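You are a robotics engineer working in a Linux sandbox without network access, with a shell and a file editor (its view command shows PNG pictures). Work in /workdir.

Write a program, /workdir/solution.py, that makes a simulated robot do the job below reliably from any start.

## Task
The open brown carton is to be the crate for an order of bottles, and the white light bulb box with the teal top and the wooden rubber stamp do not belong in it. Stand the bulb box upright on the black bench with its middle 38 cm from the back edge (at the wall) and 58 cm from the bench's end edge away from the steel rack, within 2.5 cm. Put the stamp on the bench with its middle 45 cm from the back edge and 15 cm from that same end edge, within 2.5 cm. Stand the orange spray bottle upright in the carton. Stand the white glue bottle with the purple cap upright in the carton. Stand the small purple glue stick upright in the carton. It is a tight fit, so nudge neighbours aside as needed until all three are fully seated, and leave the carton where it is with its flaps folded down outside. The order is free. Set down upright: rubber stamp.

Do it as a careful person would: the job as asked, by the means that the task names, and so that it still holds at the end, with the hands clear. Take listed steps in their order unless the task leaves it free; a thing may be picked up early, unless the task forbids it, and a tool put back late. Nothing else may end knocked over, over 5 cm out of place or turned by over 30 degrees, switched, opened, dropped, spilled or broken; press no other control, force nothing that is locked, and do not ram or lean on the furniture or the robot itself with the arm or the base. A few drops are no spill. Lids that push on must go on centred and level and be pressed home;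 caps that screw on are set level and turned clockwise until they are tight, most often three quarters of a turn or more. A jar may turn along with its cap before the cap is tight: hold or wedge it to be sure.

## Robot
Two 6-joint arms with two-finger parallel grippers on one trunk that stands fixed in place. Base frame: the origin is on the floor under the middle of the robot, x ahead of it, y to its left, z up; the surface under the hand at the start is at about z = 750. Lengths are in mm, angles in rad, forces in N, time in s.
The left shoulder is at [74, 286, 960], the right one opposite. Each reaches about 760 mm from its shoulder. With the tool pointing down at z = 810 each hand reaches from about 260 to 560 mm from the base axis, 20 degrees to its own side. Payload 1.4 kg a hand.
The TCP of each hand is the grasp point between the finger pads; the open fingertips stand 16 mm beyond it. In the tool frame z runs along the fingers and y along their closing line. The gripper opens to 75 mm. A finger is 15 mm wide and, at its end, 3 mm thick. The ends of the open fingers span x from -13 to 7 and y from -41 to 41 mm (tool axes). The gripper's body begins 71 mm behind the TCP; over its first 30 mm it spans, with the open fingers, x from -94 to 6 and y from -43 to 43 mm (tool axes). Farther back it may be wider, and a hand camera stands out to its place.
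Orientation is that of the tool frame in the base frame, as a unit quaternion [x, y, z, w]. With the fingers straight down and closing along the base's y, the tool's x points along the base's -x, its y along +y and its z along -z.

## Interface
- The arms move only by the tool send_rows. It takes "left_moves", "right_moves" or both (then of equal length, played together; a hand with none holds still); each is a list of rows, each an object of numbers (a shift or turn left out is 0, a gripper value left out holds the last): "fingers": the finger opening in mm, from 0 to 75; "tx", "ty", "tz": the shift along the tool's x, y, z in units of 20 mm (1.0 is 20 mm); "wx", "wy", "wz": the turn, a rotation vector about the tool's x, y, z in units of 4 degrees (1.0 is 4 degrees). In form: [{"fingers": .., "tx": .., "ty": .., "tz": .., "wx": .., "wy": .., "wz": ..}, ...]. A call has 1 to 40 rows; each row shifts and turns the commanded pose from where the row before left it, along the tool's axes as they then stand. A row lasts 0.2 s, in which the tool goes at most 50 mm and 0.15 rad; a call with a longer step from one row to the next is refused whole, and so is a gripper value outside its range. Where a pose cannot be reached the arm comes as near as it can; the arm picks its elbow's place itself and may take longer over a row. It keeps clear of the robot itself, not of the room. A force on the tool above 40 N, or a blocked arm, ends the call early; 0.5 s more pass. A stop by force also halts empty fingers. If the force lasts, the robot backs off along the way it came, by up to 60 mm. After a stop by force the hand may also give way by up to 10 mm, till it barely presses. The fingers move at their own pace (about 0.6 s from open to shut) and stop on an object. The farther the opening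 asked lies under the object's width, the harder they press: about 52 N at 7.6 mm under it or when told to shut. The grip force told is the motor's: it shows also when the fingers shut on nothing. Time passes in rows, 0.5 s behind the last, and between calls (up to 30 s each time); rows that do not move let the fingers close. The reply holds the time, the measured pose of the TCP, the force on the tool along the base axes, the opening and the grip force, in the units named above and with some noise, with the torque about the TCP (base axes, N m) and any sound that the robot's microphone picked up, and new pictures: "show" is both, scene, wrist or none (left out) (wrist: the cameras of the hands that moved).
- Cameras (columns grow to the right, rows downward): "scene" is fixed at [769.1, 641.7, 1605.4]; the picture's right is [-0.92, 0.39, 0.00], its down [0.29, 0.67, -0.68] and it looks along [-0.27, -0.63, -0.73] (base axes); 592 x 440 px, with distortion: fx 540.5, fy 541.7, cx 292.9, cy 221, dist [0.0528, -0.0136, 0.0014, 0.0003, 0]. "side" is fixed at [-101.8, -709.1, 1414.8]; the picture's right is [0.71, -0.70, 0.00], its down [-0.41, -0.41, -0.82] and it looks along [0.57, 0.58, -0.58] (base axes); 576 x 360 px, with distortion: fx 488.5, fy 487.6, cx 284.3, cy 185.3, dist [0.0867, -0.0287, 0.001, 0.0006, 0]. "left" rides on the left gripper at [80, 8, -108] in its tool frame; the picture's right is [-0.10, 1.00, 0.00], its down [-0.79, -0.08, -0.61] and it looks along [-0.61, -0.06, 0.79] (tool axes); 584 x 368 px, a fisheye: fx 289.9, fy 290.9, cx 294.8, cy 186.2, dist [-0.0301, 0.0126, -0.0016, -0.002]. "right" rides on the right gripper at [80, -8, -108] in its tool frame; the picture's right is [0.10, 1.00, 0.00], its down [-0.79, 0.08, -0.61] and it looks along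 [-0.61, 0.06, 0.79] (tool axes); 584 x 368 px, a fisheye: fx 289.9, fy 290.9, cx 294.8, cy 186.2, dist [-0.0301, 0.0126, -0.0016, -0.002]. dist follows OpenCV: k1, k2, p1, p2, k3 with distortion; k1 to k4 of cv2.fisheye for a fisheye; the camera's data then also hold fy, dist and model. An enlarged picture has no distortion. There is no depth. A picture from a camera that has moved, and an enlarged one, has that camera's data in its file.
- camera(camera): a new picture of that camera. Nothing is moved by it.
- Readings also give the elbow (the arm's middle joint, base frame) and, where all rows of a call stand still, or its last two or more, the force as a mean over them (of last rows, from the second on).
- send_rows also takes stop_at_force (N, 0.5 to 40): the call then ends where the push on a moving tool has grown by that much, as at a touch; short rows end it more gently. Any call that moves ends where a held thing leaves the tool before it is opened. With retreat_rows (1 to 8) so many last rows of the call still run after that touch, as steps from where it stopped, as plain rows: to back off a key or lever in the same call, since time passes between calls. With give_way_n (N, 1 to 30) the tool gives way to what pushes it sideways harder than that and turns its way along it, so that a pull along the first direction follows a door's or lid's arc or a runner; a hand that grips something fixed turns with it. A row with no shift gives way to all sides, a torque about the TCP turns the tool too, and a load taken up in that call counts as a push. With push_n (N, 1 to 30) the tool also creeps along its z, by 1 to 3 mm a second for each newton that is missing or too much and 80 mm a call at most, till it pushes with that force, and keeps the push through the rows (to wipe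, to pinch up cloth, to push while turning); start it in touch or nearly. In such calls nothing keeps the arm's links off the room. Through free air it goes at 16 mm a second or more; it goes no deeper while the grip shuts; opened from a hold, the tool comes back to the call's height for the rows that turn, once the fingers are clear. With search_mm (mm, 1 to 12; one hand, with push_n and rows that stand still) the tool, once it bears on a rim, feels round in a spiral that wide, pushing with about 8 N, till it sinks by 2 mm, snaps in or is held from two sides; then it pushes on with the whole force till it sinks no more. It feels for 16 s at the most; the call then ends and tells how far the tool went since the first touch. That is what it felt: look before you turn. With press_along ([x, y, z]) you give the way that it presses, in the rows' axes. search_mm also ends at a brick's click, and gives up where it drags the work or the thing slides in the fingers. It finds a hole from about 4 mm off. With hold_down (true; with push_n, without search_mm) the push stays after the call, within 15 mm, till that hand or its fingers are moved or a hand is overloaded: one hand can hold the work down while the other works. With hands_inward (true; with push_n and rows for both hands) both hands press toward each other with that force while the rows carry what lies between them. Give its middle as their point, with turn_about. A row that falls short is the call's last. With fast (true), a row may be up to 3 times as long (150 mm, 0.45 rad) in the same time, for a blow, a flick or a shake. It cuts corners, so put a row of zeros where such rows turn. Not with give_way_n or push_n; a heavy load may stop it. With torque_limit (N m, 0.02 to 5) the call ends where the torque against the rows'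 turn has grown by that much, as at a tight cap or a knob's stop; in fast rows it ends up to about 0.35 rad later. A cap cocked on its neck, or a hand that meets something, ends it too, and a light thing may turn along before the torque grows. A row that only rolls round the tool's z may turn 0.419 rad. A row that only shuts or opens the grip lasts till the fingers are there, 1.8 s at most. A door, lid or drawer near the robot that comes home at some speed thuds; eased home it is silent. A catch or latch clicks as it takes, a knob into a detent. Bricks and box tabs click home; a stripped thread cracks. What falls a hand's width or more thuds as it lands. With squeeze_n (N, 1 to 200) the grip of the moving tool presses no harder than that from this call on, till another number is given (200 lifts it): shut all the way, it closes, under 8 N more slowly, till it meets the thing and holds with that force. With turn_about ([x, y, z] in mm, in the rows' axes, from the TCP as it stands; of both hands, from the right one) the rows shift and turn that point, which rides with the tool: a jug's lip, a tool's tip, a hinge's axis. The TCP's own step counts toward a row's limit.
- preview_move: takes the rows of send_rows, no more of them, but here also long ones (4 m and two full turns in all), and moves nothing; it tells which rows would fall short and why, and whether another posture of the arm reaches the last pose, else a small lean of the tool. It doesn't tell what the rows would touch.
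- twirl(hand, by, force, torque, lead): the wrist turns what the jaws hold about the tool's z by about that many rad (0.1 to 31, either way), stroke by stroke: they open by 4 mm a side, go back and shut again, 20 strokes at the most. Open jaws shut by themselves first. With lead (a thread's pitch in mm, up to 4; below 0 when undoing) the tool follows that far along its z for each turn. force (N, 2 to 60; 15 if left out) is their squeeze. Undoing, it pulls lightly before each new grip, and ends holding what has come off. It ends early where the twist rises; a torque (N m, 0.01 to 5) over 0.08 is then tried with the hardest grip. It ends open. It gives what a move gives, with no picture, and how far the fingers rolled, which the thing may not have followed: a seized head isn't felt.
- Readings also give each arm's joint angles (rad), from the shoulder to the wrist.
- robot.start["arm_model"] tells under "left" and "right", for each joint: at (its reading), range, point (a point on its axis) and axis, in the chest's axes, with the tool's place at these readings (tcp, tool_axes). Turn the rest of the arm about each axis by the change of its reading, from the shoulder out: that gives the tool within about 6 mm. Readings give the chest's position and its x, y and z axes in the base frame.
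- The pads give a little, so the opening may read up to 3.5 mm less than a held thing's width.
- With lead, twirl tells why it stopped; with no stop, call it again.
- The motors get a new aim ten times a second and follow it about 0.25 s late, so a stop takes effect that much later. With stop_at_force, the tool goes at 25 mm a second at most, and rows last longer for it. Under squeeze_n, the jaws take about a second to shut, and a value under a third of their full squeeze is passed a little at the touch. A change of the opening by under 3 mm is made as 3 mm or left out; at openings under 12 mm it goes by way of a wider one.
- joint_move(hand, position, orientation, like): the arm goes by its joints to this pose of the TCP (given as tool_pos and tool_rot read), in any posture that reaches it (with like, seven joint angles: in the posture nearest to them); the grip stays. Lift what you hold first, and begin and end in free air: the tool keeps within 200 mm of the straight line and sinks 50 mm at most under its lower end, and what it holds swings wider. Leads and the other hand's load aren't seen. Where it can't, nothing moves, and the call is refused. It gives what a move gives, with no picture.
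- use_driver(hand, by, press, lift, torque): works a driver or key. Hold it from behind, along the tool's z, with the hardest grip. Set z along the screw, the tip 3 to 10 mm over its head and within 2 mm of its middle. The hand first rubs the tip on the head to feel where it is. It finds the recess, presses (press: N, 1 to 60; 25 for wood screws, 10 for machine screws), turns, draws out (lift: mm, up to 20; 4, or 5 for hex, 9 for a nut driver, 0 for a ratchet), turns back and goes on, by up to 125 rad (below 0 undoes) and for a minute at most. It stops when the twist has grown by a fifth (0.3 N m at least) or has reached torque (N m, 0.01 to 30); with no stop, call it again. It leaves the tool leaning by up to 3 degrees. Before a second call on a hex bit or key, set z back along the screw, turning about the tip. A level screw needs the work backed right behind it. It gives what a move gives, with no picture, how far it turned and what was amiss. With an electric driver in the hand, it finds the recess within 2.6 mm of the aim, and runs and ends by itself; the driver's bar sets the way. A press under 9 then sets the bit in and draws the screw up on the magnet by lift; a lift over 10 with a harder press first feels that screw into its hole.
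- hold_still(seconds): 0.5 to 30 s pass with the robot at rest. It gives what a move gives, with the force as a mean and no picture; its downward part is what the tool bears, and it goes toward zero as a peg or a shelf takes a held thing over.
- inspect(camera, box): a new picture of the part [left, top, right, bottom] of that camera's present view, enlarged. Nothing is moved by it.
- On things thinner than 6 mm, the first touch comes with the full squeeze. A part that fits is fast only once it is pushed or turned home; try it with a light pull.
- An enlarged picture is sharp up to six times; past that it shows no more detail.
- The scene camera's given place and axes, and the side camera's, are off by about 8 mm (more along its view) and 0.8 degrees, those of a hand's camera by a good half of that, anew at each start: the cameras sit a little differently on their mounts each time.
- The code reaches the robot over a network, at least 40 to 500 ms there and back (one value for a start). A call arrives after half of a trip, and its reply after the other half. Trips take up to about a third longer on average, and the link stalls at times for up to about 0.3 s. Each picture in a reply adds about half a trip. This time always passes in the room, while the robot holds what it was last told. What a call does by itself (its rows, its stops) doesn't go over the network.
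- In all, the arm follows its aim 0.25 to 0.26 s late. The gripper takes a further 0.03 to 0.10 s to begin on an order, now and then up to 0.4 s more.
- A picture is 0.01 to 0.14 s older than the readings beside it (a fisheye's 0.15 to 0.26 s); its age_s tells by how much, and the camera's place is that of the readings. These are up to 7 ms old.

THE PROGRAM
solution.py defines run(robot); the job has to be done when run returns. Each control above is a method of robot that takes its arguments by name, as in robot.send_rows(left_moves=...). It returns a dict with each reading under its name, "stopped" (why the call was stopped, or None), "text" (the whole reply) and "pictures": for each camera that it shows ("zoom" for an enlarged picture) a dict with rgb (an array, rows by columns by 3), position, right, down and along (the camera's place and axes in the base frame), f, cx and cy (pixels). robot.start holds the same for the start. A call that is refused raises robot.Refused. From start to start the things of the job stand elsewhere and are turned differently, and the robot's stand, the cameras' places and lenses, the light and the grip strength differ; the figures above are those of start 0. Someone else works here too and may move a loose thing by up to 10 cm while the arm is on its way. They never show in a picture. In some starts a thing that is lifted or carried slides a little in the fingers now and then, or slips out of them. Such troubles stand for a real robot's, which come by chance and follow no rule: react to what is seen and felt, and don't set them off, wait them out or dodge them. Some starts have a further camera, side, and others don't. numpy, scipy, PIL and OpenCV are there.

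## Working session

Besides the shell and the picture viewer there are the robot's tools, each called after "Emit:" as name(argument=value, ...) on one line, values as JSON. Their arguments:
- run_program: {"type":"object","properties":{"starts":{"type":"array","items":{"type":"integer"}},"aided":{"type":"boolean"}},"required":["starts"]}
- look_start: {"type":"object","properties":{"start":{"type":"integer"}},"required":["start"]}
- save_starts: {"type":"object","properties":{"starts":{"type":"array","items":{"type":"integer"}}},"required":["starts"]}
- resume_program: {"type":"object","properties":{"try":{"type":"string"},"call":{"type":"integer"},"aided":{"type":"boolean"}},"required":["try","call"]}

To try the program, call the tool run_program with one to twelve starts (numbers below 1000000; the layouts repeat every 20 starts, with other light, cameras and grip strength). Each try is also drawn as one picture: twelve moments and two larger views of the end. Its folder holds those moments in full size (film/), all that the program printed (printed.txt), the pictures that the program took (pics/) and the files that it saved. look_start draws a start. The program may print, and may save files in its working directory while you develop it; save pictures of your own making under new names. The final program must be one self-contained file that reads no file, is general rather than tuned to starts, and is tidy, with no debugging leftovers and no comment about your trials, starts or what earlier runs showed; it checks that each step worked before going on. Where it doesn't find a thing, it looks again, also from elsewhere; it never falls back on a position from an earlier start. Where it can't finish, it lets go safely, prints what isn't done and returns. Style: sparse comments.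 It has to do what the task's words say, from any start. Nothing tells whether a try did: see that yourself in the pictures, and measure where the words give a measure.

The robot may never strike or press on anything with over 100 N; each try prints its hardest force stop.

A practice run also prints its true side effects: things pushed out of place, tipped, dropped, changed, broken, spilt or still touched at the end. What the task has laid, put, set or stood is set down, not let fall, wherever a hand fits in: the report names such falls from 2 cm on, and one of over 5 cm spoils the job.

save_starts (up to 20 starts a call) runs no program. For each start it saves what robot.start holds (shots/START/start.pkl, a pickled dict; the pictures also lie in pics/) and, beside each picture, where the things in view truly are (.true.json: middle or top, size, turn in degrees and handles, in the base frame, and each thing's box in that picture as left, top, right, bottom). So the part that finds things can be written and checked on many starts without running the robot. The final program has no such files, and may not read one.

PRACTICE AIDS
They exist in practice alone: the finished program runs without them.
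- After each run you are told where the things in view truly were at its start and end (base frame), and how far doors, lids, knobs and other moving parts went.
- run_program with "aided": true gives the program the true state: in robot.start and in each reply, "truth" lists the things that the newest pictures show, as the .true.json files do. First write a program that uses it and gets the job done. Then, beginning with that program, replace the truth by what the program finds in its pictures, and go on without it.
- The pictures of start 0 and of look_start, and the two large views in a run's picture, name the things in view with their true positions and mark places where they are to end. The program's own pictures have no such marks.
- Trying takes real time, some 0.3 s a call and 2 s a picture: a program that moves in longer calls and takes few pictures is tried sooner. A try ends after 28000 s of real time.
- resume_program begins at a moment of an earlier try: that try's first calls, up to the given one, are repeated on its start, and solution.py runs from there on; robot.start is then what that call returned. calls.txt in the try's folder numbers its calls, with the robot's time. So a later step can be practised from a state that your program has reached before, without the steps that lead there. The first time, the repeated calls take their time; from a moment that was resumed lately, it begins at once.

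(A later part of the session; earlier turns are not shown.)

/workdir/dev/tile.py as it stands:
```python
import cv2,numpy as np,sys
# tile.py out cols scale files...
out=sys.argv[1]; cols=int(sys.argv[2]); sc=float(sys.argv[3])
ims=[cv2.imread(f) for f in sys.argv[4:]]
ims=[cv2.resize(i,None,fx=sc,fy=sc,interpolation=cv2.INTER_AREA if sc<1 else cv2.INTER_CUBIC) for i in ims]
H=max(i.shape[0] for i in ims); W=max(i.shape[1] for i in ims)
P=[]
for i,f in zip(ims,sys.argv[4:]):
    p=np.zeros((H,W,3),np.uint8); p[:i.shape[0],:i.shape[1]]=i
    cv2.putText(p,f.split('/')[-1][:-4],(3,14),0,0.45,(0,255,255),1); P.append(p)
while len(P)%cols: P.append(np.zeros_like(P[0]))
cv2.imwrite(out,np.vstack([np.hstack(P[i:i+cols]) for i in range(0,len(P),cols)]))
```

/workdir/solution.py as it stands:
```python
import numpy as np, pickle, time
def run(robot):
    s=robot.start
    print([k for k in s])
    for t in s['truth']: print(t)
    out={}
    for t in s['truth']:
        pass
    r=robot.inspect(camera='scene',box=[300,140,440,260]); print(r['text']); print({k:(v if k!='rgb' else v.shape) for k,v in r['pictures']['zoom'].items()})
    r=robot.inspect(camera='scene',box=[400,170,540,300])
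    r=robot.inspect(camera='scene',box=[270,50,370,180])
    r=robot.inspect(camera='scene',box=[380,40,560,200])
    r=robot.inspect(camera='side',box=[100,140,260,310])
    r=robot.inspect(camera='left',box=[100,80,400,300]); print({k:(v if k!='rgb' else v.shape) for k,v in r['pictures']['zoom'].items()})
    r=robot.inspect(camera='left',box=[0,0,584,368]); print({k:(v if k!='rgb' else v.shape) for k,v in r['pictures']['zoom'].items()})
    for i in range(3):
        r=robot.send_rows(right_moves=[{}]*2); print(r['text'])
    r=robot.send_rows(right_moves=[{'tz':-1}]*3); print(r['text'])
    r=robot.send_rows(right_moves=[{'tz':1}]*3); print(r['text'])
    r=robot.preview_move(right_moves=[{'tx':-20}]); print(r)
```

View /workdir/dev/t.png

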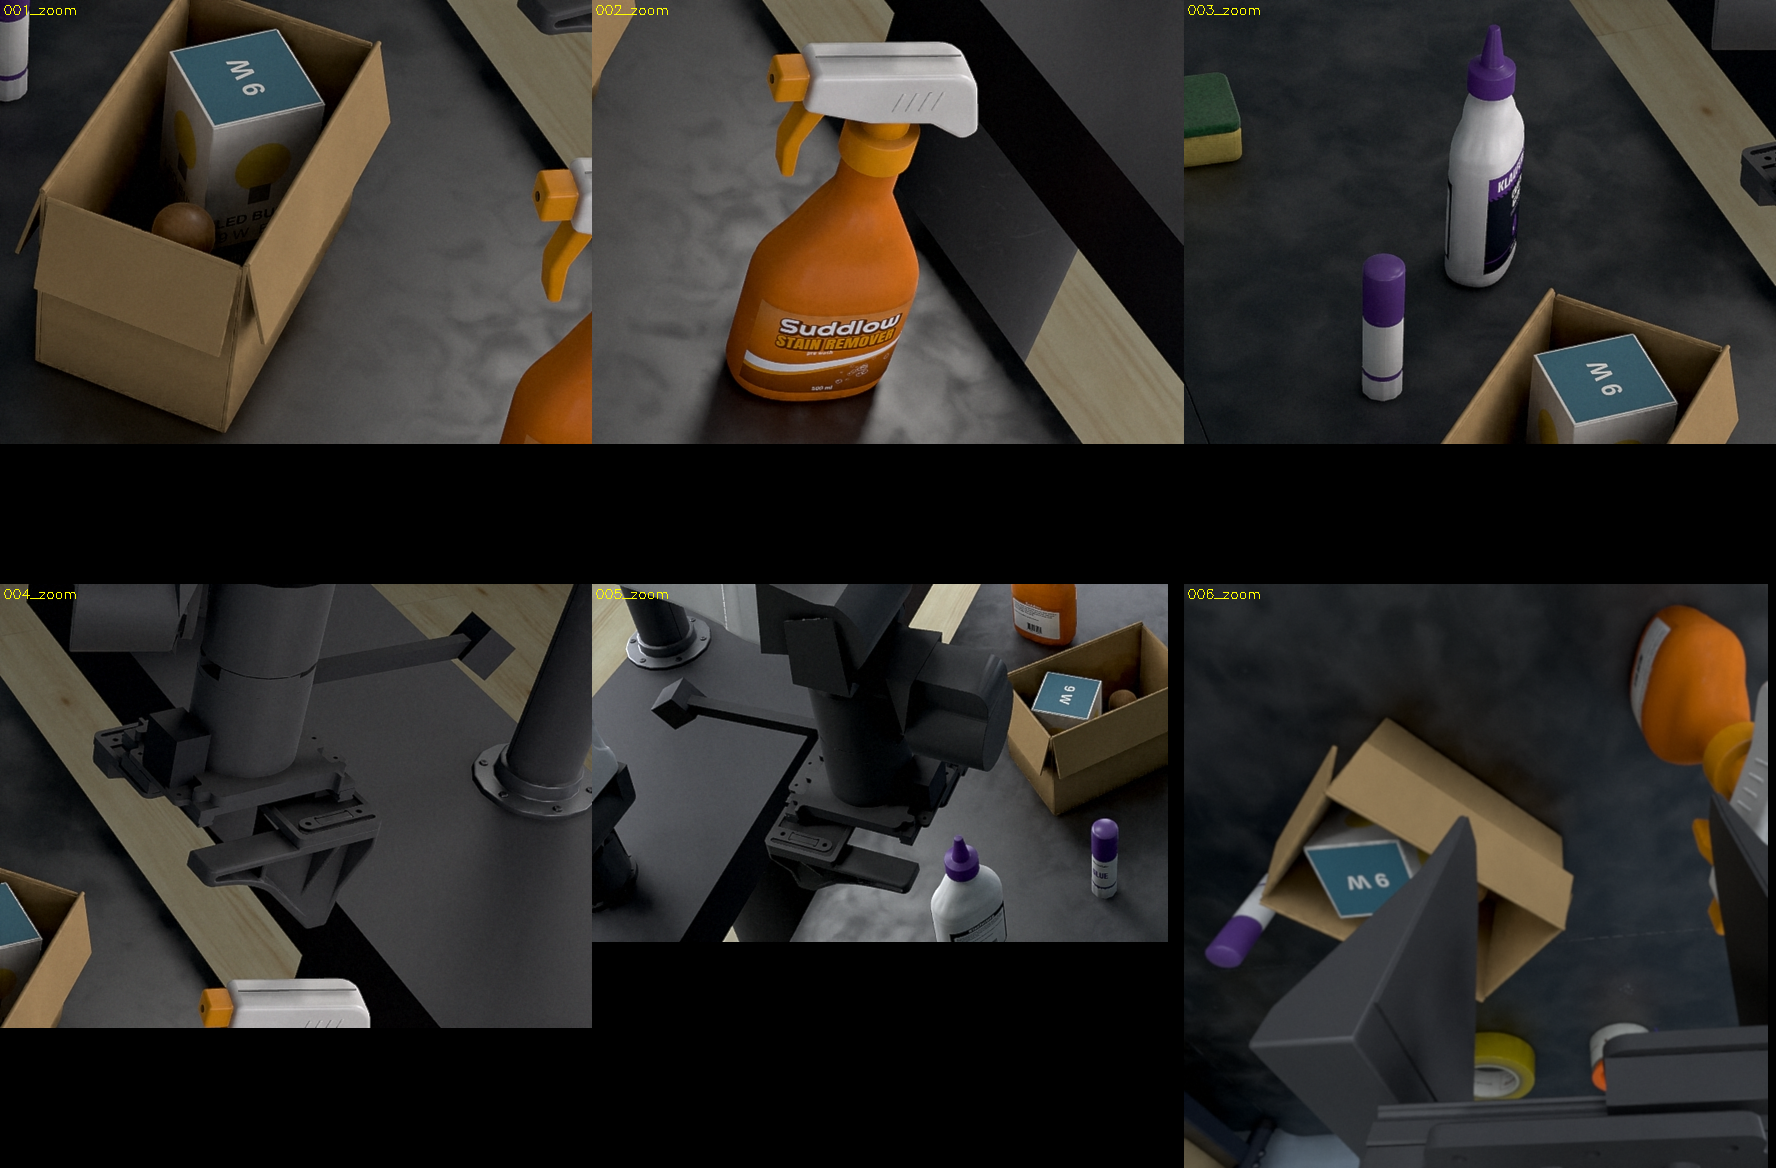

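```bash
cd /workdir; cat > dev/k0.py <<'E'
import pickle,numpy as np
from scipy.spatial.transform import Rotation as Rot
np.set_printoptions(precision=2,suppress=True,linewidth=150)
for s in (0,1,8,17):
  d=pickle.load(open(f'shots/{s}/start.pkl','rb'))
  for h in ('left','right'):
    m=d['arm_model'][h]
    P=np.array(m['point']);A=np.array(m['axis']);at=np.array(m['at'])
    tcp=np.array(m['tcp']);Rt=np.array(m['tool_axes']).T
    # bring to q = (0,0,0,pi/2,pi/2,pi/2,0)
    q=np.array([0,0,0,np.pi/2,np.pi/2,np.pi/2,0])
    R=np.eye(3);t=np.zeros(3);PP=[];AA=[]
    for i in range(7):
        PP.append(R@P[i]+t);AA.append(R@A[i])
        if i==2: continue
        Ri=Rot.from_rotvec(A[i]/np.linalg.norm(A[i])*(q[i]-at[i])).as_matrix()
        t=R@(P[i]-Ri@P[i])+t;R=R@Ri
    if s<2:
        print(s,h);print(np.hstack([PP,AA]))
    print(R@tcp+t);print((R@Rt).round(4).tolist())
E
python3 dev/k0.py
```

```text
0 left
[[ 60.   300.   -40.9    0.     0.    -1.  ]
 [ 80.01 299.96  -0.     0.     1.     0.  ]
 [ 80.01 299.96   0.     0.     0.     0.  ]
 [ 79.98 299.91 264.03   0.     1.    -0.  ]
 [324.99 299.99 324.06   0.     1.    -0.  ]
 [364.48 299.99 250.01   1.    -0.     0.  ]
 [324.94 300.02 214.75  -0.    -0.     1.  ]]
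[280.95 299.99  83.71]
[[-1.0, 0.0, 0.0], [0.0, 1.0, 0.0], [0.0, 0.0, -1.0]]
0 right
[[  60.   -300.    -40.9     0.      0.      1.  ]
 [  80.   -300.01    0.      0.      1.      0.  ]
 [  80.   -300.01    0.      0.      0.      0.  ]
 [  80.   -299.93  264.04    0.      1.      0.  ]
 [ 325.07 -300.    324.03    0.      1.     -0.  ]
 [ 364.48 -300.03  250.05   -1.     -0.      0.  ]
 [ 325.05 -300.02  214.72   -0.     -0.     -1.  ]]
[ 280.97 -300.02   83.74]
[[-1.0, 0.0, -0.0], [-0.0001, 1.0, -0.0], [0.0001, -0.0001, -1.0]]
1 left
[[ 60.   300.   -40.9    0.     0.    -1.  ]
 [ 80.04 299.96   0.    -0.     1.     0.  ]
 [ 80.04 299.96   0.     0.     0.     0.  ]
 [ 80.02 299.98 264.    -0.     1.    -0.  ]
 [324.97 300.   324.07  -0.     1.    -0.  ]
 [364.5  300.06 250.06   1.    -0.     0.  ]
 [325.05 299.99 214.77  -0.     0.     1.  ]]
[280.99 300.    83.75]
[[-1.0, -0.0001, 0.0001], [-0.0001, 1.0, -0.0], [-0.0001, 0.0001, -1.0]]
1 right
[[  60.   -300.    -40.9     0.      0.      1.  ]
 [  80.   -299.97    0.      0.      1.      0.  ]
 [  80.   -299.97    0.      0.      0.      0.  ]
 [  80.05 -299.95  264.04    0.      1.     -0.  ]
 [ 325.06 -299.99  324.01    0.      1.      0.  ]
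 [ 364.48 -300.02  250.02   -1.      0.      0.  ]
 [ 325.06 -300.04  214.69   -0.     -0.     -1.  ]]
[ 281.03 -299.98   83.72]
[[-1.0, 0.0001, -0.0], [0.0001, 1.0, -0.0001], [0.0, 0.0, -1.0]]
[280.94 300.08  83.68]
[[-1.0, -0.0002, -0.0001], [-0.0002, 1.0, 0.0], [0.0, 0.0, -1.0]]
[ 281.01 -300.04   83.78]
[[-1.0, 0.0, 0.0002], [0.0, 1.0, 0.0001], [-0.0002, 0.0001, -1.0]]
[280.96 299.92  83.71]
[[-1.0, -0.0, -0.0001], [0.0, 1.0, -0.0001], [0.0001, -0.0, -1.0]]
[ 281.   -300.01   83.67]
[[-1.0, -0.0, -0.0], [-0.0, 1.0, -0.0001], [0.0, -0.0001, -1.0]]
```

```bash
cd /workdir; mkdir -p parts; cat > dev/base.py <<'E'
import numpy as np, cv2, pickle
from scipy.spatial.transform import Rotation as Rot
SIDE={'left':1,'right':-1}
LO=np.array([-2.58309,-1.53589,0.03491,-1.53589,0.03491,-2.05949]); HI=np.array([3.01942,2.05949,3.05433,1.53589,3.10669,2.05949])
def rv(v): return Rot.from_rotvec(v).as_matrix()
def rx(a): return rv([a,0,0])
def ry(a): return rv([0,a,0])
def rz(a): return rv([0,0,a])
DOWN=np.diag([-1.,1,-1])
def fk(h,q,full=False):
    s=SIDE[h]
    R=rz(-s*q[0]); p0=np.array([60,300*s,960.]); p1=p0+R@[20,0,0]
    R=R@ry(q[1]); p2=p1+R@[0,0,264]
    R=R@ry(q[2]-np.pi/2); p3=p2+R@[245,0,60]
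    R=R@ry(q[3]-np.pi/2); p4=p3+R@[0,0,-74]
    R=R@rx(s*(q[4]-np.pi/2))@rz(s*q[5])@DOWN
    p=p4+R@[44,0,166.3]
    return (p,R,[p1,p2,p3,p4]) if full else (p,R)
def ik(h,p,R):
    s=SIDE[h]
    W=p-R@[44,0,166.3]-[60,300*s,960]
    az=np.arctan2(W[1],W[0]); M=rz(-az)@R@DOWN
    th=np.arctan2(M[0,2],M[2,2]); a=np.arcsin(np.clip(-M[1,2],-1,1)); b=np.arctan2(M[1,0],M[1,1])
    x=np.hypot(W[0],W[1])-20+74*np.sin(th); z=W[2]+74*np.cos(th)
    L2=np.hypot(245,60); d=np.hypot(x,z); c=(d*d-264**2-L2**2)/(2*264*L2)
    if abs(c)>1: return None
    e=np.arccos(c); q2=np.arctan2(x,z)-np.arctan2(L2*np.sin(e),264+L2*np.cos(e)); q3=e+np.arctan2(60,245)
    q=np.array([-s*az,q2,q3,th-q2-q3+np.pi,np.pi/2+s*a,s*b])
    return q
def margin(q): return -9 if q is None else min((q-LO).min(),(HI-q).min())
def orient(az,tilt,roll=0):
    return rz(np.radians(az))@ry(-np.radians(tilt))@rz(np.radians(roll))@DOWN
def project(c,P):
    X=(np.atleast_2d(P)-c['position'])@np.array([c['right'],c['down'],c['along']]).T
    m=c.get('model'); f=c['f']; fy=c.get('fy',f)
    if m=='fisheye':
        r=np.hypot(X[:,0],X[:,1])+1e-9; t=np.arctan2(r,X[:,2]); k=c['dist']
        td=t*(1+k[0]*t**2+k[1]*t**4+k[2]*t**6+k[3]*t**8); x=X[:,0]/r*td; y=X[:,1]/r*td
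    else:
        x=X[:,0]/X[:,2]; y=X[:,1]/X[:,2]
        if m=='radial':
            k1,k2,p1,p2,k3=c['dist']; r2=x*x+y*y; g=1+k1*r2+k2*r2**2+k3*r2**3
            x,y=x*g+2*p1*x*y+p2*(r2+2*x*x), y*g+p1*(r2+2*y*y)+2*p2*x*y
    return np.stack([f*x+c['cx'],fy*y+c['cy']],1)
def q6(r,h): return np.delete(np.array(r[h+'_joint angles']),2)
def pose(r,h): return np.array(r[h+'_tool_pos']),Rot.from_quat(r[h+'_tool_rot']).as_matrix()
def jm(robot,h,p,R):
    q=ik(h,np.array(p,float),R)
    return robot.joint_move(hand=h,position=[float(a) for a in p],orientation=[float(a) for a in Rot.from_matrix(R).as_quat()],like=[float(a) for a in np.insert(q,2,0)])
def zoom_at(robot,cam,pic,P,pad=12):
    uv=project(pic,P); H,W=pic['rgb'].shape[:2]
    lo=np.maximum(uv.min(0)-pad,0); hi=np.minimum(uv.max(0)+pad,[W,H])
    if (hi-lo).min()<20: return None
    return robot.inspect(camera=cam,box=[int(lo[0]),int(lo[1]),int(hi[0]),int(hi[1])])
def boxpts(c,s):
    return np.array([[c[0]+a*s[0]/2,c[1]+b*s[1]/2,c[2]+d*s[2]/2] for a in(-1,1) for b in(-1,1) for d in(-1,1)])
E
cat > dev/k1.py <<'E'
from base import *
np.set_printoptions(precision=3,suppress=True,linewidth=150)
for s in range(0,20,4):
  d=pickle.load(open(f'../shots/{s}/start.pkl','rb'))
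  for h in SIDE:
    q=q6(d,h);p,R=pose(d,h);p2,R2=fk(h,q)
    print(p2-p,np.abs(R2-R).max(),ik(h,p,R)-q)
q=np.array([.3,.4,1.2,.3,1.1,.7])
for h in SIDE: print(ik(h,*fk(h,q)))
# reach: max radial distance of the TCP from joint 1 by height and tilt
for z in (790,830,870,910,960,1000,1050,1100,1150):
    row=[]
    for t in (0,15,30,45,60,75,90):
        ok=[r for r in range(100,900,5) if margin(ik('right',np.array([60+r,-300,z]),orient(0,t)))>0.05 and ik('right',np.array([60+r,-300,z]),orient(0,t))[2]>0.55]
        row.append(f'{min(ok)}-{max(ok)}' if ok else '-')
    print(z,row)
E
cd dev; python3 k1.py
```

```text
[-0.016  0.149 -0.334] 0.0010155183736131126 [ 0.001  0.001 -0.002  0.002  0.    -0.   ]
[ 0.37  -0.334 -0.172] 0.0029802797091945023 [ 0.001 -0.002  0.001  0.    -0.001 -0.002]
[-0.061  0.078  0.27 ] 0.0012741865627971059 [ 0.001  0.002 -0.001  0.001  0.001 -0.   ]
[-0.134  0.043 -0.142] 0.001999838647475273 [-0.001 -0.001  0.    -0.001 -0.001  0.001]
[0.236 0.098 0.4  ] 0.0019167391559197823 [ 0.001  0.     0.001 -0.001 -0.    -0.001]
[-0.05   0.054 -0.197] 0.0009967195338837177 [ 0.     0.    -0.001  0.001  0.001  0.001]
[ 0.025  0.179 -0.108] 0.002622051193918176 [-0.    -0.001  0.001 -0.002 -0.002 -0.001]
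[ 0.002 -0.12   0.072] 0.001020892521751485 [-0.     0.001 -0.     0.    -0.001  0.001]
[-0.173 -0.197 -0.067] 0.0009269663750304097 [-0.001 -0.001  0.001 -0.001 -0.    -0.001]
[-0.212  0.196  0.355] 0.0010115971664092442 [-0.001  0.001  0.    -0.001 -0.001 -0.   ]
[0.3 0.4 1.2 0.3 1.1 0.7]
[0.3 0.4 1.2 0.3 1.1 0.7]
790 ['100-480', '105-540', '180-605', '255-665', '305-715', '445-745', '580-750']
830 ['100-470', '100-535', '100-600', '230-660', '300-715', '395-750', '560-760']
870 ['100-460', '100-525', '100-590', '135-655', '280-710', '340-750', '525-765']
910 ['100-440', '100-510', '100-575', '115-645', '185-700', '325-745', '465-770']
960 ['100-395', '100-485', '100-555', '100-625', '160-690', '220-735', '350-765']
1000 ['120-330', '100-460', '100-530', '100-605', '125-675', '200-725', '310-760']
1050 ['-', '145-395', '100-495', '100-575', '125-650', '165-710', '225-750']
1100 ['-', '-', '145-450', '100-535', '125-615', '150-685', '195-735']
1150 ['-', '-', '265-330', '125-485', '125-575', '150-655', '170-710']
```

```bash
cd /workdir; cat >> dev/base.py <<'E'
class Arm:
    def __init__(s,robot,h):
        s.robot=robot;s.h=h;s.p,s.R=pose(robot.start,h);s.last=robot.start
    def rows(s,poses):
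        out=[];p,R=s.p,s.R
        for p2,R2 in poses:
            t=R.T@(p2-p)/20; w=np.degrees(Rot.from_matrix(R.T@R2).as_rotvec())/4
            out.append(dict(zip(('tx','ty','tz','wx','wy','wz'),map(float,[*t,*w]))));p,R=p2,R2
        return out
    def line(s,p,R,step=30,astep=0.12):
        p=np.array(p,float); w=Rot.from_matrix(s.R.T@R).as_rotvec()
        n=int(max(1,np.ceil(np.linalg.norm(p-s.p)/step),np.ceil(np.linalg.norm(w)/astep)))
        return [(s.p+(p-s.p)*k/n,s.R@rv(w*k/n)) for k in range(1,n+1)]
    def play(s,poses,fingers=None,**kw):
        for i in range(0,len(poses),38):
            part=poses[i:i+38]; rows=s.rows(part)
            if fingers is not None: rows[0]['fingers']=fingers
            r=s.robot.send_rows(**{s.h+'_moves':rows+[{}]},**kw); s.p,s.R=part[-1]; s.last=r
            if r['stopped'] or 'out of reach' in r['text']:
                print('STOP',r['stopped'],[l for l in r['text'].split('\n') if 'reach' in l]); s.p,s.R=pose(r,s.h); break
        return r
    def move(s,p,R=None,step=30,**kw):
        return s.play(s.line(p,s.R if R is None else R,step),**kw)
    def jmove(s,p,R,**kw):
        q0=ik(s.h,s.p,s.R);q1=ik(s.h,np.array(p,float),R)
        assert margin(q1)>0,(p,q1)
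        P=[fk(s.h,q0+(q1-q0)*k/50) for k in range(51)]
        d=max(max(np.linalg.norm(a[0]-b[0])/35,Rot.from_matrix(a[1].T@b[1]).magnitude()/0.13) for a,b in zip(P,P[1:]))
        n=int(max(1,np.ceil(d*50)))
        return s.play([fk(s.h,q0+(q1-q0)*k/n) for k in range(1,n+1)],**kw)
E
cat > dev/p_collect.py <<'E'
def run(robot):
    s=robot.start; T={t['name']:t for t in s['truth']}
    A={h:Arm(robot,h) for h in SIDE}; log=[]
    def keep(tag,r,h=None):
        if r is not None: log.append((tag,h,{k:v for k,v in r.items() if k not in('text',)}, None if h is None else (A[h].p.copy(),A[h].R.copy())))
    keep('start',s)
    for h,a in A.items():
        az=np.degrees(np.arctan2(a.p[1]-300*SIDE[h],a.p[0]-60))
        a.move(a.p+[0,0,30],rz(np.radians(az))@ry(-0.2)@rz(-np.radians(az))@a.R)
        a.move(a.p+[0,0,80],rz(np.radians(az))@ry(-0.4)@rz(-np.radians(az))@a.R)
        a.jmove([260,420*SIDE[h],1200],orient(20*SIDE[h],60))
    for cam in ('scene','side'):
        if cam not in s['pictures']: continue
        keep(cam,robot.camera(camera=cam))
        for n,sz in (('order carton',(210,210,125)),('small spray bottle',(100,100,230)),('glue bottle',(70,70,180)),('glue stick',(30,30,100))):
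            c=np.array(T[n]['centre'])
            if n=='order carton': c[2]=810
            keep(cam+':'+n,zoom_at(robot,cam,s['pictures'][cam],boxpts(c,sz),4))
    c=np.array(T['order carton']['centre']); rng=np.random.default_rng(int(s['pictures']['scene']['position'][0]*10))
    for h,a in A.items():
        k=0
        while k<9:
            az0=np.degrees(np.arctan2(c[1]-300*SIDE[h],c[0]-60))
            R=orient(az0+rng.uniform(-40,40),rng.uniform(5,60),rng.uniform(-70,70))
            d=R@np.array([-0.3,0,0.95]); p=np.array([c[0],c[1],850])+rng.normal(0,25,3)-d*rng.uniform(130,330)
            q=ik(h,p,R)
            if margin(q)<0.1 or p[2]<(1040 if h=='left' else 990) or q[2]<0.6 or (p+R@[80,8,-108])[2]<1040 or p[0]<200 or (p+R@[-94,0,-71])[2]<1030: continue
            q0=ik(h,a.p,a.R)
            if min(fk(h,q0+(q-q0)*t)[0][2] for t in np.linspace(0,1,20))<(1020 if h=='left' else 975): continue
            k+=1
            keep('hand',a.jmove(p,R,show='wrist'),h)
        a.move(a.p+[-20,0,30],orient(az0,50))
        a.jmove([260,420*SIDE[h],1200],orient(20*SIDE[h],60))
    pickle.dump(log,open('log.pkl','wb'))
E
cat dev/base.py dev/p_collect.py > solution.py
```

```text
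(no output)
```

Emit:
run_program(starts=[1,4,9], aided=true)

```text
start 1: the program ran to its end; ended at 81 s after 38 calls; force stops 0; side effects: none; picture: runs/003_start1/film.png
truly, at the start (base frame, mm): light bulb box middle [402.0, 22.0, 808.0], turned -90.0 degrees; black bench top top [710.0, 40.0, 750.0], turned -90.0 degrees; rubber stamp middle [451.0, 71.0, 792.0], turned -90.0 degrees; small spray bottle middle [320.0, 239.0, 862.0], turned 166.0 degrees; glue bottle middle [376.0, -227.0, 837.0], turned -126.0 degrees; glue stick middle [478.0, -126.0, 798.0], turned -12.0 degrees; small spray bottle trigger middle [350.0, 232.0, 930.0], turned to -0.0 degrees (shut 0.0, open 20.0); order carton left flap middle [389.0, 91.0, 846.0], turned to 255.0 degrees (shut 0.0, open 125.0); order carton front flap middle [364.0, -16.0, 843.0], turned to 255.0 degrees (shut 0.0, open 125.0); order carton back flap middle [496.0, 116.0, 843.0], turned to 255.0 degrees (shut 0.0, open 125.0); order carton middle [430.0, 50.0, 810.0], turned -45.0 degrees; order carton right flap middle [471.0, 9.0, 846.0], turned to 255.0 degrees (shut 0.0, open 125.0); sponge middle [540.0, -415.0, 766.0]
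truly, at the end (base frame, mm): light bulb box middle [402.0, 22.0, 808.0], turned -90.0 degrees; black bench top top [710.0, 40.0, 750.0], turned -90.0 degrees; rubber stamp middle [451.0, 71.0, 792.0], turned -90.0 degrees; small spray bottle middle [320.0, 239.0, 862.0], turned 166.0 degrees; order carton top [430.0, 50.0, 754.0], turned -45.0 degrees; glue bottle middle [376.0, -227.0, 837.0], turned -126.0 degrees; glue stick middle [478.0, -126.0, 798.0], turned -12.0 degrees; small spray bottle trigger middle [350.0, 232.0, 930.0], turned to -0.0 degrees (shut 0.0, open 20.0)
truly, parts that move: small spray bottle trigger turns from 0 (shut) to 20 (open) degrees: -0 at the start, -0 to -0 on the way, -0 at the end; order carton left flap turns from 0 (shut) to 125 (open) degrees: 255 at the start, 255 to 255 on the way, 255 at the end; order carton front flap turns from 0 (shut) to 125 (open) degrees: 255 at the start, 255 to 255 on the way, 255 at the end; order carton back flap turns from 0 (shut) to 125 (open) degrees: 255 at the start, 255 to 255 on the way, 255 at the end; order carton right flap turns from 0 (shut) to 125 (open) degrees: 255 at the start, 255 to 255 on the way, 255 at the end

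start 4: the program ran to its end; ended at 69 s after 38 calls; force stops 0; side effects: none; picture: runs/003_start4/film.png
truly, at the start (base frame, mm): light bulb box middle [452.0, -28.0, 808.0], turned -90.0 degrees; black bench top top [760.0, -10.0, 750.0], turned -90.0 degrees; rubber stamp middle [501.0, 21.0, 792.0], turned -90.0 degrees; small spray bottle middle [453.0, 244.0, 862.0], turned 71.0 degrees; glue bottle middle [357.0, -296.0, 837.0], turned 138.0 degrees; glue stick middle [568.0, -132.0, 798.0], turned 86.0 degrees; small spray bottle trigger middle [443.0, 215.0, 930.0], turned to -0.0 degrees (shut 0.0, open 20.0); order carton left flap middle [439.0, 41.0, 846.0], turned to 255.0 degrees (shut 0.0, open 125.0); order carton front flap middle [414.0, -66.0, 843.0], turned to 255.0 degrees (shut 0.0, open 125.0); order carton middle [480.0, 0.0, 810.0], turned -45.0 degrees; order carton back flap middle [546.0, 66.0, 843.0], turned to 255.0 degrees (shut 0.0, open 125.0); order carton right flap middle [521.0, -41.0, 846.0], turned to 255.0 degrees (shut 0.0, open 125.0)
truly, at the end (base frame, mm): light bulb box middle [452.0, -28.0, 808.0], turned -90.0 degrees; black bench top top [760.0, -10.0, 750.0], turned -90.0 degrees; rubber stamp middle [501.0, 21.0, 792.0], turned -90.0 degrees; small spray bottle middle [453.0, 244.0, 862.0], turned 71.0 degrees; glue bottle middle [357.0, -296.0, 837.0], turned 138.0 degrees; glue stick middle [568.0, -132.0, 798.0], turned 86.0 degrees; small spray bottle trigger middle [443.0, 215.0, 930.0], turned to -0.0 degrees (shut 0.0, open 20.0)
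truly, parts that move: small spray bottle trigger turns from 0 (shut) to 20 (open) degrees: -0 at the start, -0 to -0 on the way, -0 at the end; order carton left flap turns from 0 (shut) to 125 (open) degrees: 255 at the start, 255 to 255 on the way, 255 at the end; order carton front flap turns from 0 (shut) to 125 (open) degrees: 255 at the start, 255 to 255 on the way, 255 at the end; order carton back flap turns from 0 (shut) to 125 (open) degrees: 255 at the start, 255 to 255 on the way, 255 at the end; order carton right flap turns from 0 (shut) to 125 (open) degrees: 255 at the start, 255 to 255 on the way, 255 at the end

start 9: the program ran to its end; ended at 76 s after 38 calls; force stops 0; side effects: none; picture: runs/003_start9/film.png
truly, at the start (base frame, mm): light bulb box middle [502.0, -78.0, 808.0], turned -90.0 degrees; black bench top top [810.0, -60.0, 750.0], turned -90.0 degrees; rubber stamp middle [551.0, -29.0, 792.0], turned -90.0 degrees; small spray bottle middle [457.0, 148.0, 862.0], turned -66.0 degrees; glue bottle middle [426.0, -308.0, 837.0], turned 144.0 degrees; glue stick middle [743.0, -291.0, 798.0], turned -148.0 degrees; small spray bottle trigger middle [444.0, 176.0, 930.0], turned to -0.0 degrees (shut 0.0, open 20.0); order carton front flap middle [464.0, -116.0, 843.0], turned to 255.0 degrees (shut 0.0, open 125.0); order carton left flap middle [489.0, -9.0, 846.0], turned to 255.0 degrees (shut 0.0, open 125.0); order carton middle [530.0, -50.0, 810.0], turned -45.0 degrees; order carton right flap middle [571.0, -91.0, 846.0], turned to 255.0 degrees (shut 0.0, open 125.0); order carton back flap middle [596.0, 16.0, 843.0], turned to 255.0 degrees (shut 0.0, open 125.0)
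truly, at the end (base frame, mm): light bulb box middle [502.0, -78.0, 808.0], turned -90.0 degrees; black bench top top [810.0, -60.0, 750.0], turned -90.0 degrees; rubber stamp middle [551.0, -29.0, 792.0], turned -90.0 degrees; small spray bottle middle [457.0, 148.0, 862.0], turned -66.0 degrees; order carton top [530.0, -50.0, 754.0], turned -45.0 degrees; glue bottle middle [426.0, -308.0, 837.0], turned 144.0 degrees; glue stick middle [743.0, -291.0, 798.0], turned -148.0 degrees; small spray bottle trigger middle [444.0, 176.0, 930.0], turned to -0.0 degrees (shut 0.0, open 20.0)
truly, parts that move: small spray bottle trigger turns from 0 (shut) to 20 (open) degrees: -0 at the start, -0 to -0 on the way, -0 at the end; order carton front flap turns from 0 (shut) to 125 (open) degrees: 255 at the start, 255 to 255 on the way, 255 at the end; order carton left flap turns from 0 (shut) to 125 (open) degrees: 255 at the start, 255 to 255 on the way, 255 at the end; order carton right flap turns from 0 (shut) to 125 (open) degrees: 255 at the start, 255 to 255 on the way, 255 at the end; order carton back flap turns from 0 (shut) to 125 (open) degrees: 255 at the start, 255 to 255 on the way, 255 at the end
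```

```bash
cd /workdir; ls runs runs/003*
```

```text
runs:
002_start1
003_start1
003_start4
003_start9

runs/003_start1:
calls.txt
film
film.png
log.pkl
pics
printed.txt
solution.py

runs/003_start4:
calls.txt
film
film.png
log.pkl
pics
printed.txt
solution.py

runs/003_start9:
calls.txt
film
film.png
log.pkl
pics
printed.txt
solution.py
```

```bash
cd /workdir; head -c 600 runs/003_start9/printed.txt; python3 dev/tile.py dev/t.png 3 1 $(ls runs/003_start9/pics/0*_left.png | sed -n 2,7p) $(ls runs/003_start9/pics/0*_right.png | sed -n 2,7p)
```

```text
(no output)
```

View /workdir/dev/t.png

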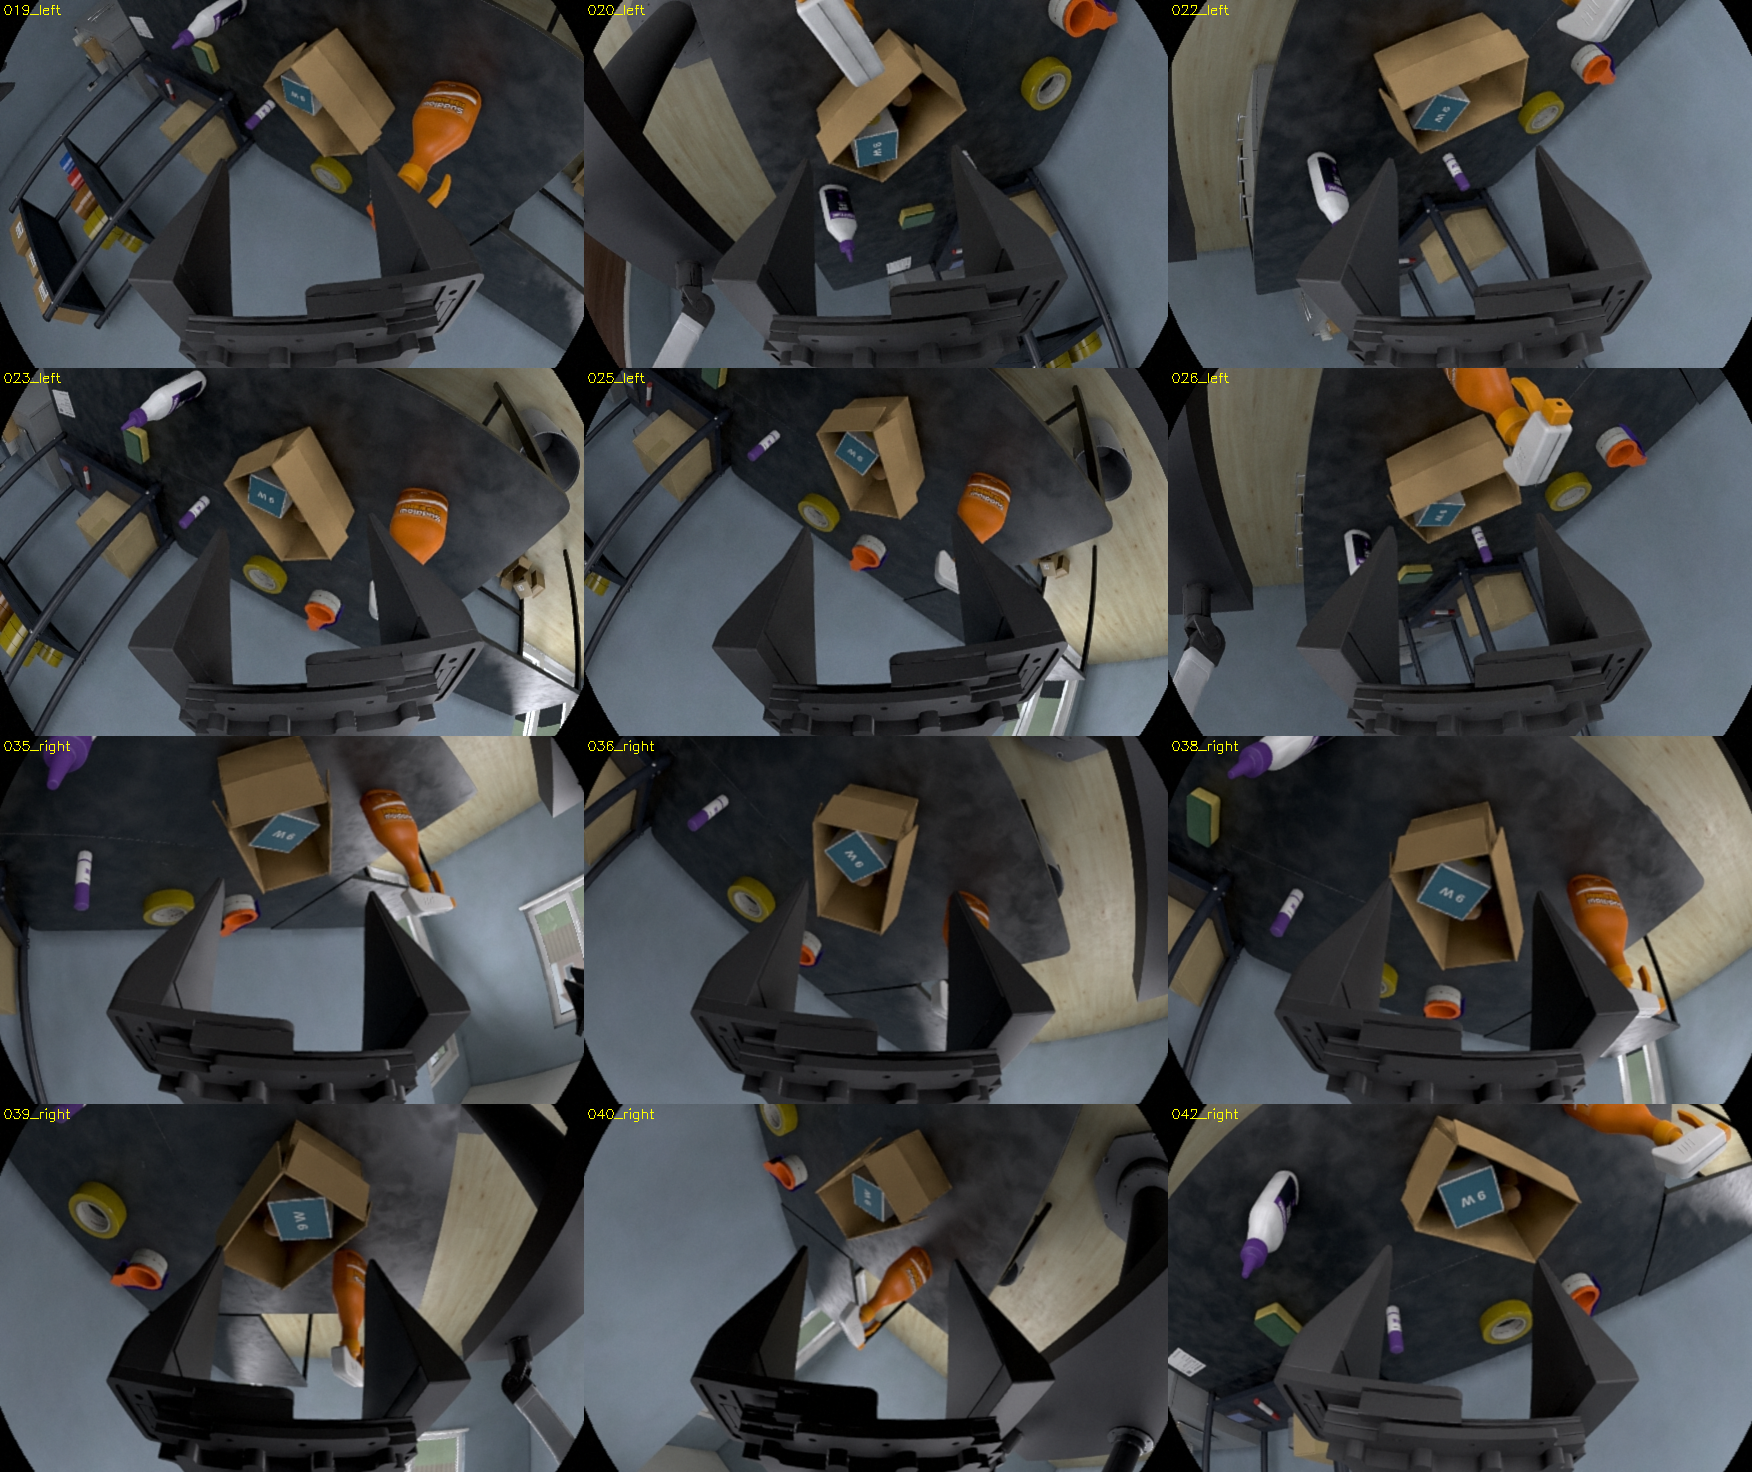

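```bash
cd /workdir/dev; cat > warp.py <<'E'
from base import *
import sys
def warp(pic,o,ex,ez,xr,zr,s=3):
    X,Z=np.meshgrid(np.arange(xr[0],xr[1],1/s),np.arange(zr[1],zr[0],-1/s))
    P=o+X.reshape(-1,1)*ex+Z.reshape(-1,1)*ez
    uv=project(pic,P).reshape(X.shape+(2,)).astype(np.float32)
    im=cv2.remap(pic['rgb'],uv[...,0],uv[...,1],cv2.INTER_LINEAR)
    im=(255*(im/255.)**0.7).astype(np.uint8)
    for x in range(int(np.ceil(xr[0]/10))*10,xr[1],10):
        u=int((x-xr[0])*s); im[::3,u]=(0,255,0) if x else (255,0,0)
        if x%20==0: cv2.putText(im,str(x),(u-8,10),0,0.33,(255,255,0),1)
    for z in range(int(np.ceil(zr[0]/10))*10+10,zr[1],10):
        v=int((zr[1]-z)*s); im[v,::3]=(0,255,0)
        if z%20==0: cv2.putText(im,str(z),(0,v+3),0,0.33,(255,255,0),1)
    return im
if __name__=='__main__':
  ims=[]
  for run,cam in (('003_start1','scene'),('003_start4','scene'),('003_start9','scene')):
    L=pickle.load(open(f'../runs/{run}/log.pkl','rb'))
    T={t['name']:t for t in L[0][2]['truth']}
    for n,w in (('small spray bottle',70),('glue bottle',55)):
        pic=[l[2]['pictures']['zoom'] for l in L if l[0]==cam+':'+n][0]
        c=np.array(T[n]['centre']);c[2]=750;a=np.radians(T[n]['yaw'])
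        d=c-pic['position'];az=np.arctan2(d[1],d[0])
        rel=(np.degrees(a-az))%180
        print(run,n,rel,np.degrees(np.arctan2(-d[2]-100,np.hypot(d[0],d[1]))))
        ex=np.array([np.cos(a),np.sin(a),0]) if 45<rel<135 else np.array([-np.sin(a),np.cos(a),0])
        ims.append(warp(pic,c,ex,np.array([0,0,1.]),(-w,w),(-30,270),2.6))
  H=min(i.shape[0] for i in ims)
  cv2.imwrite('t.png',np.hstack([i[:H] for i in ims])[...,::-1])
E
python3 warp.py
```

```text
003_start1 small spray bottle 117.33325045439494 47.22977760976733
003_start1 glue bottle 166.2596069238257 35.20939654158474
003_start4 small spray bottle 156.58959147823407 61.999978622404754
003_start4 glue bottle 50.50352388156816 44.742846528526805
003_start9 small spray bottle 58.73113760264928 46.974792001813405
003_start9 glue bottle 76.34676103362432 33.4911141085601
```

View /workdir/dev/t.png

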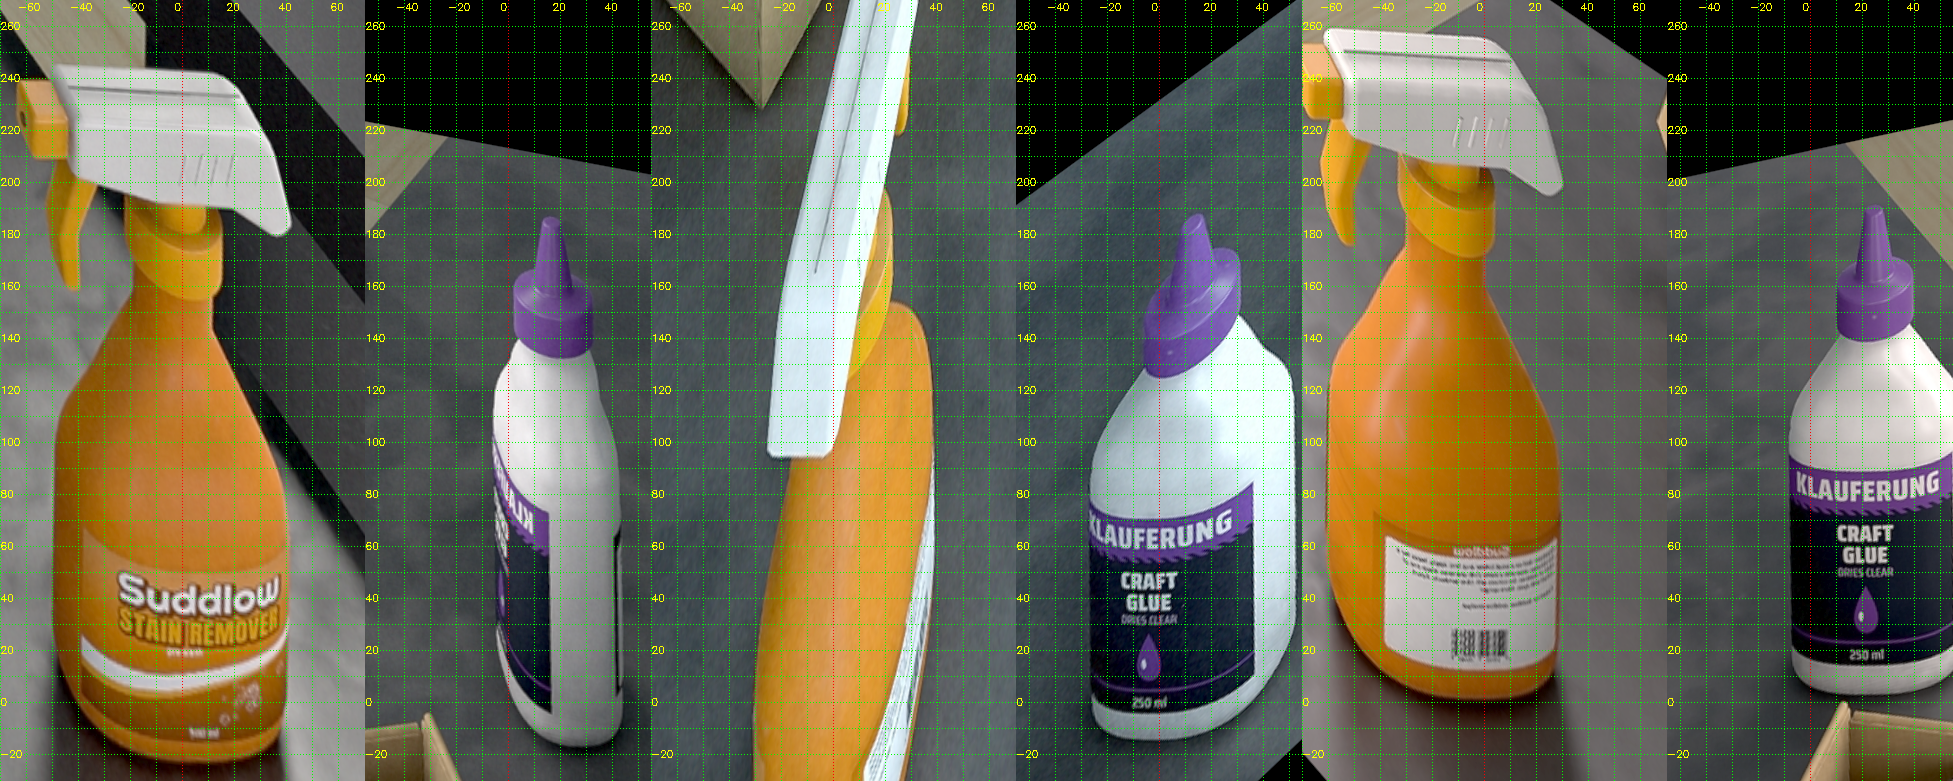

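```bash
cd /workdir; cat > dev/p_shape.py <<'E'
def run(robot):
    s=robot.start; T={t['name']:t for t in s['truth']}
    A={h:Arm(robot,h) for h in SIDE}; log=[]
    def keep(tag,r,h=None):
        if r is not None: log.append((tag,h,{k:v for k,v in r.items() if k not in('text',)}, None if h is None else (A[h].p.copy(),A[h].R.copy())))
    keep('start',s)
    for h,a in A.items():
        az=np.degrees(np.arctan2(a.p[1]-300*SIDE[h],a.p[0]-60))
        a.move(a.p+[0,0,30],rz(np.radians(az))@ry(-0.2)@rz(-np.radians(az))@a.R)
        a.move(a.p+[0,0,80],rz(np.radians(az))@ry(-0.4)@rz(-np.radians(az))@a.R)
        a.jmove([330,330*SIDE[h],1150],orient(0,52))
    for h,n,sz in (('left','small spray bottle',(130,130,260)),('right','glue bottle',(100,100,210))):
        a=A[h]; c=np.array(T[n]['centre'])
        az=np.degrees(np.arctan2(c[1]-300*SIDE[h],c[0]-60))
        d=np.array([np.cos(np.radians(az)),np.sin(np.radians(az)),0])
        for z,t in ((930,38),):
            p=c-d*130; p[2]=z
            a.jmove(p+[0,0,130],orient(az,t)); r=a.move(p,show='wrist'); keep('hand',r,h)
            keep('level:'+n,zoom_at(robot,h,r['pictures'][h],boxpts(c,sz),10),h)
            a.move(p+[0,0,130])
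        a.jmove([330,330*SIDE[h],1150],orient(0,52))
    if T['light bulb box']['centre'][:2]==[502,22]:
        L,Rr=A['left'],A['right']
        r=L.jmove([400,170,1130],orient(-88,52),show='wrist')
        for k,(p,R) in enumerate((([420,-130,1110],orient(0,45,0)),([420,-130,1110],orient(0,45,90)),([420,-130,1110],orient(0,45,-90)),([400,-80,1130],orient(85,90,0)))):
            Rr.jmove(p,R)
            pic=robot.camera(camera='left')['pictures']['left']
            keep(f'grip{k}',zoom_at(robot,'left',pic,boxpts(np.array(p)+R@[-20,0,-90],(300,100,300)),0),'right')
    pickle.dump(log,open('log.pkl','wb'))
E
cat dev/base.py dev/p_shape.py > solution.py
```

```text
(no output)
```

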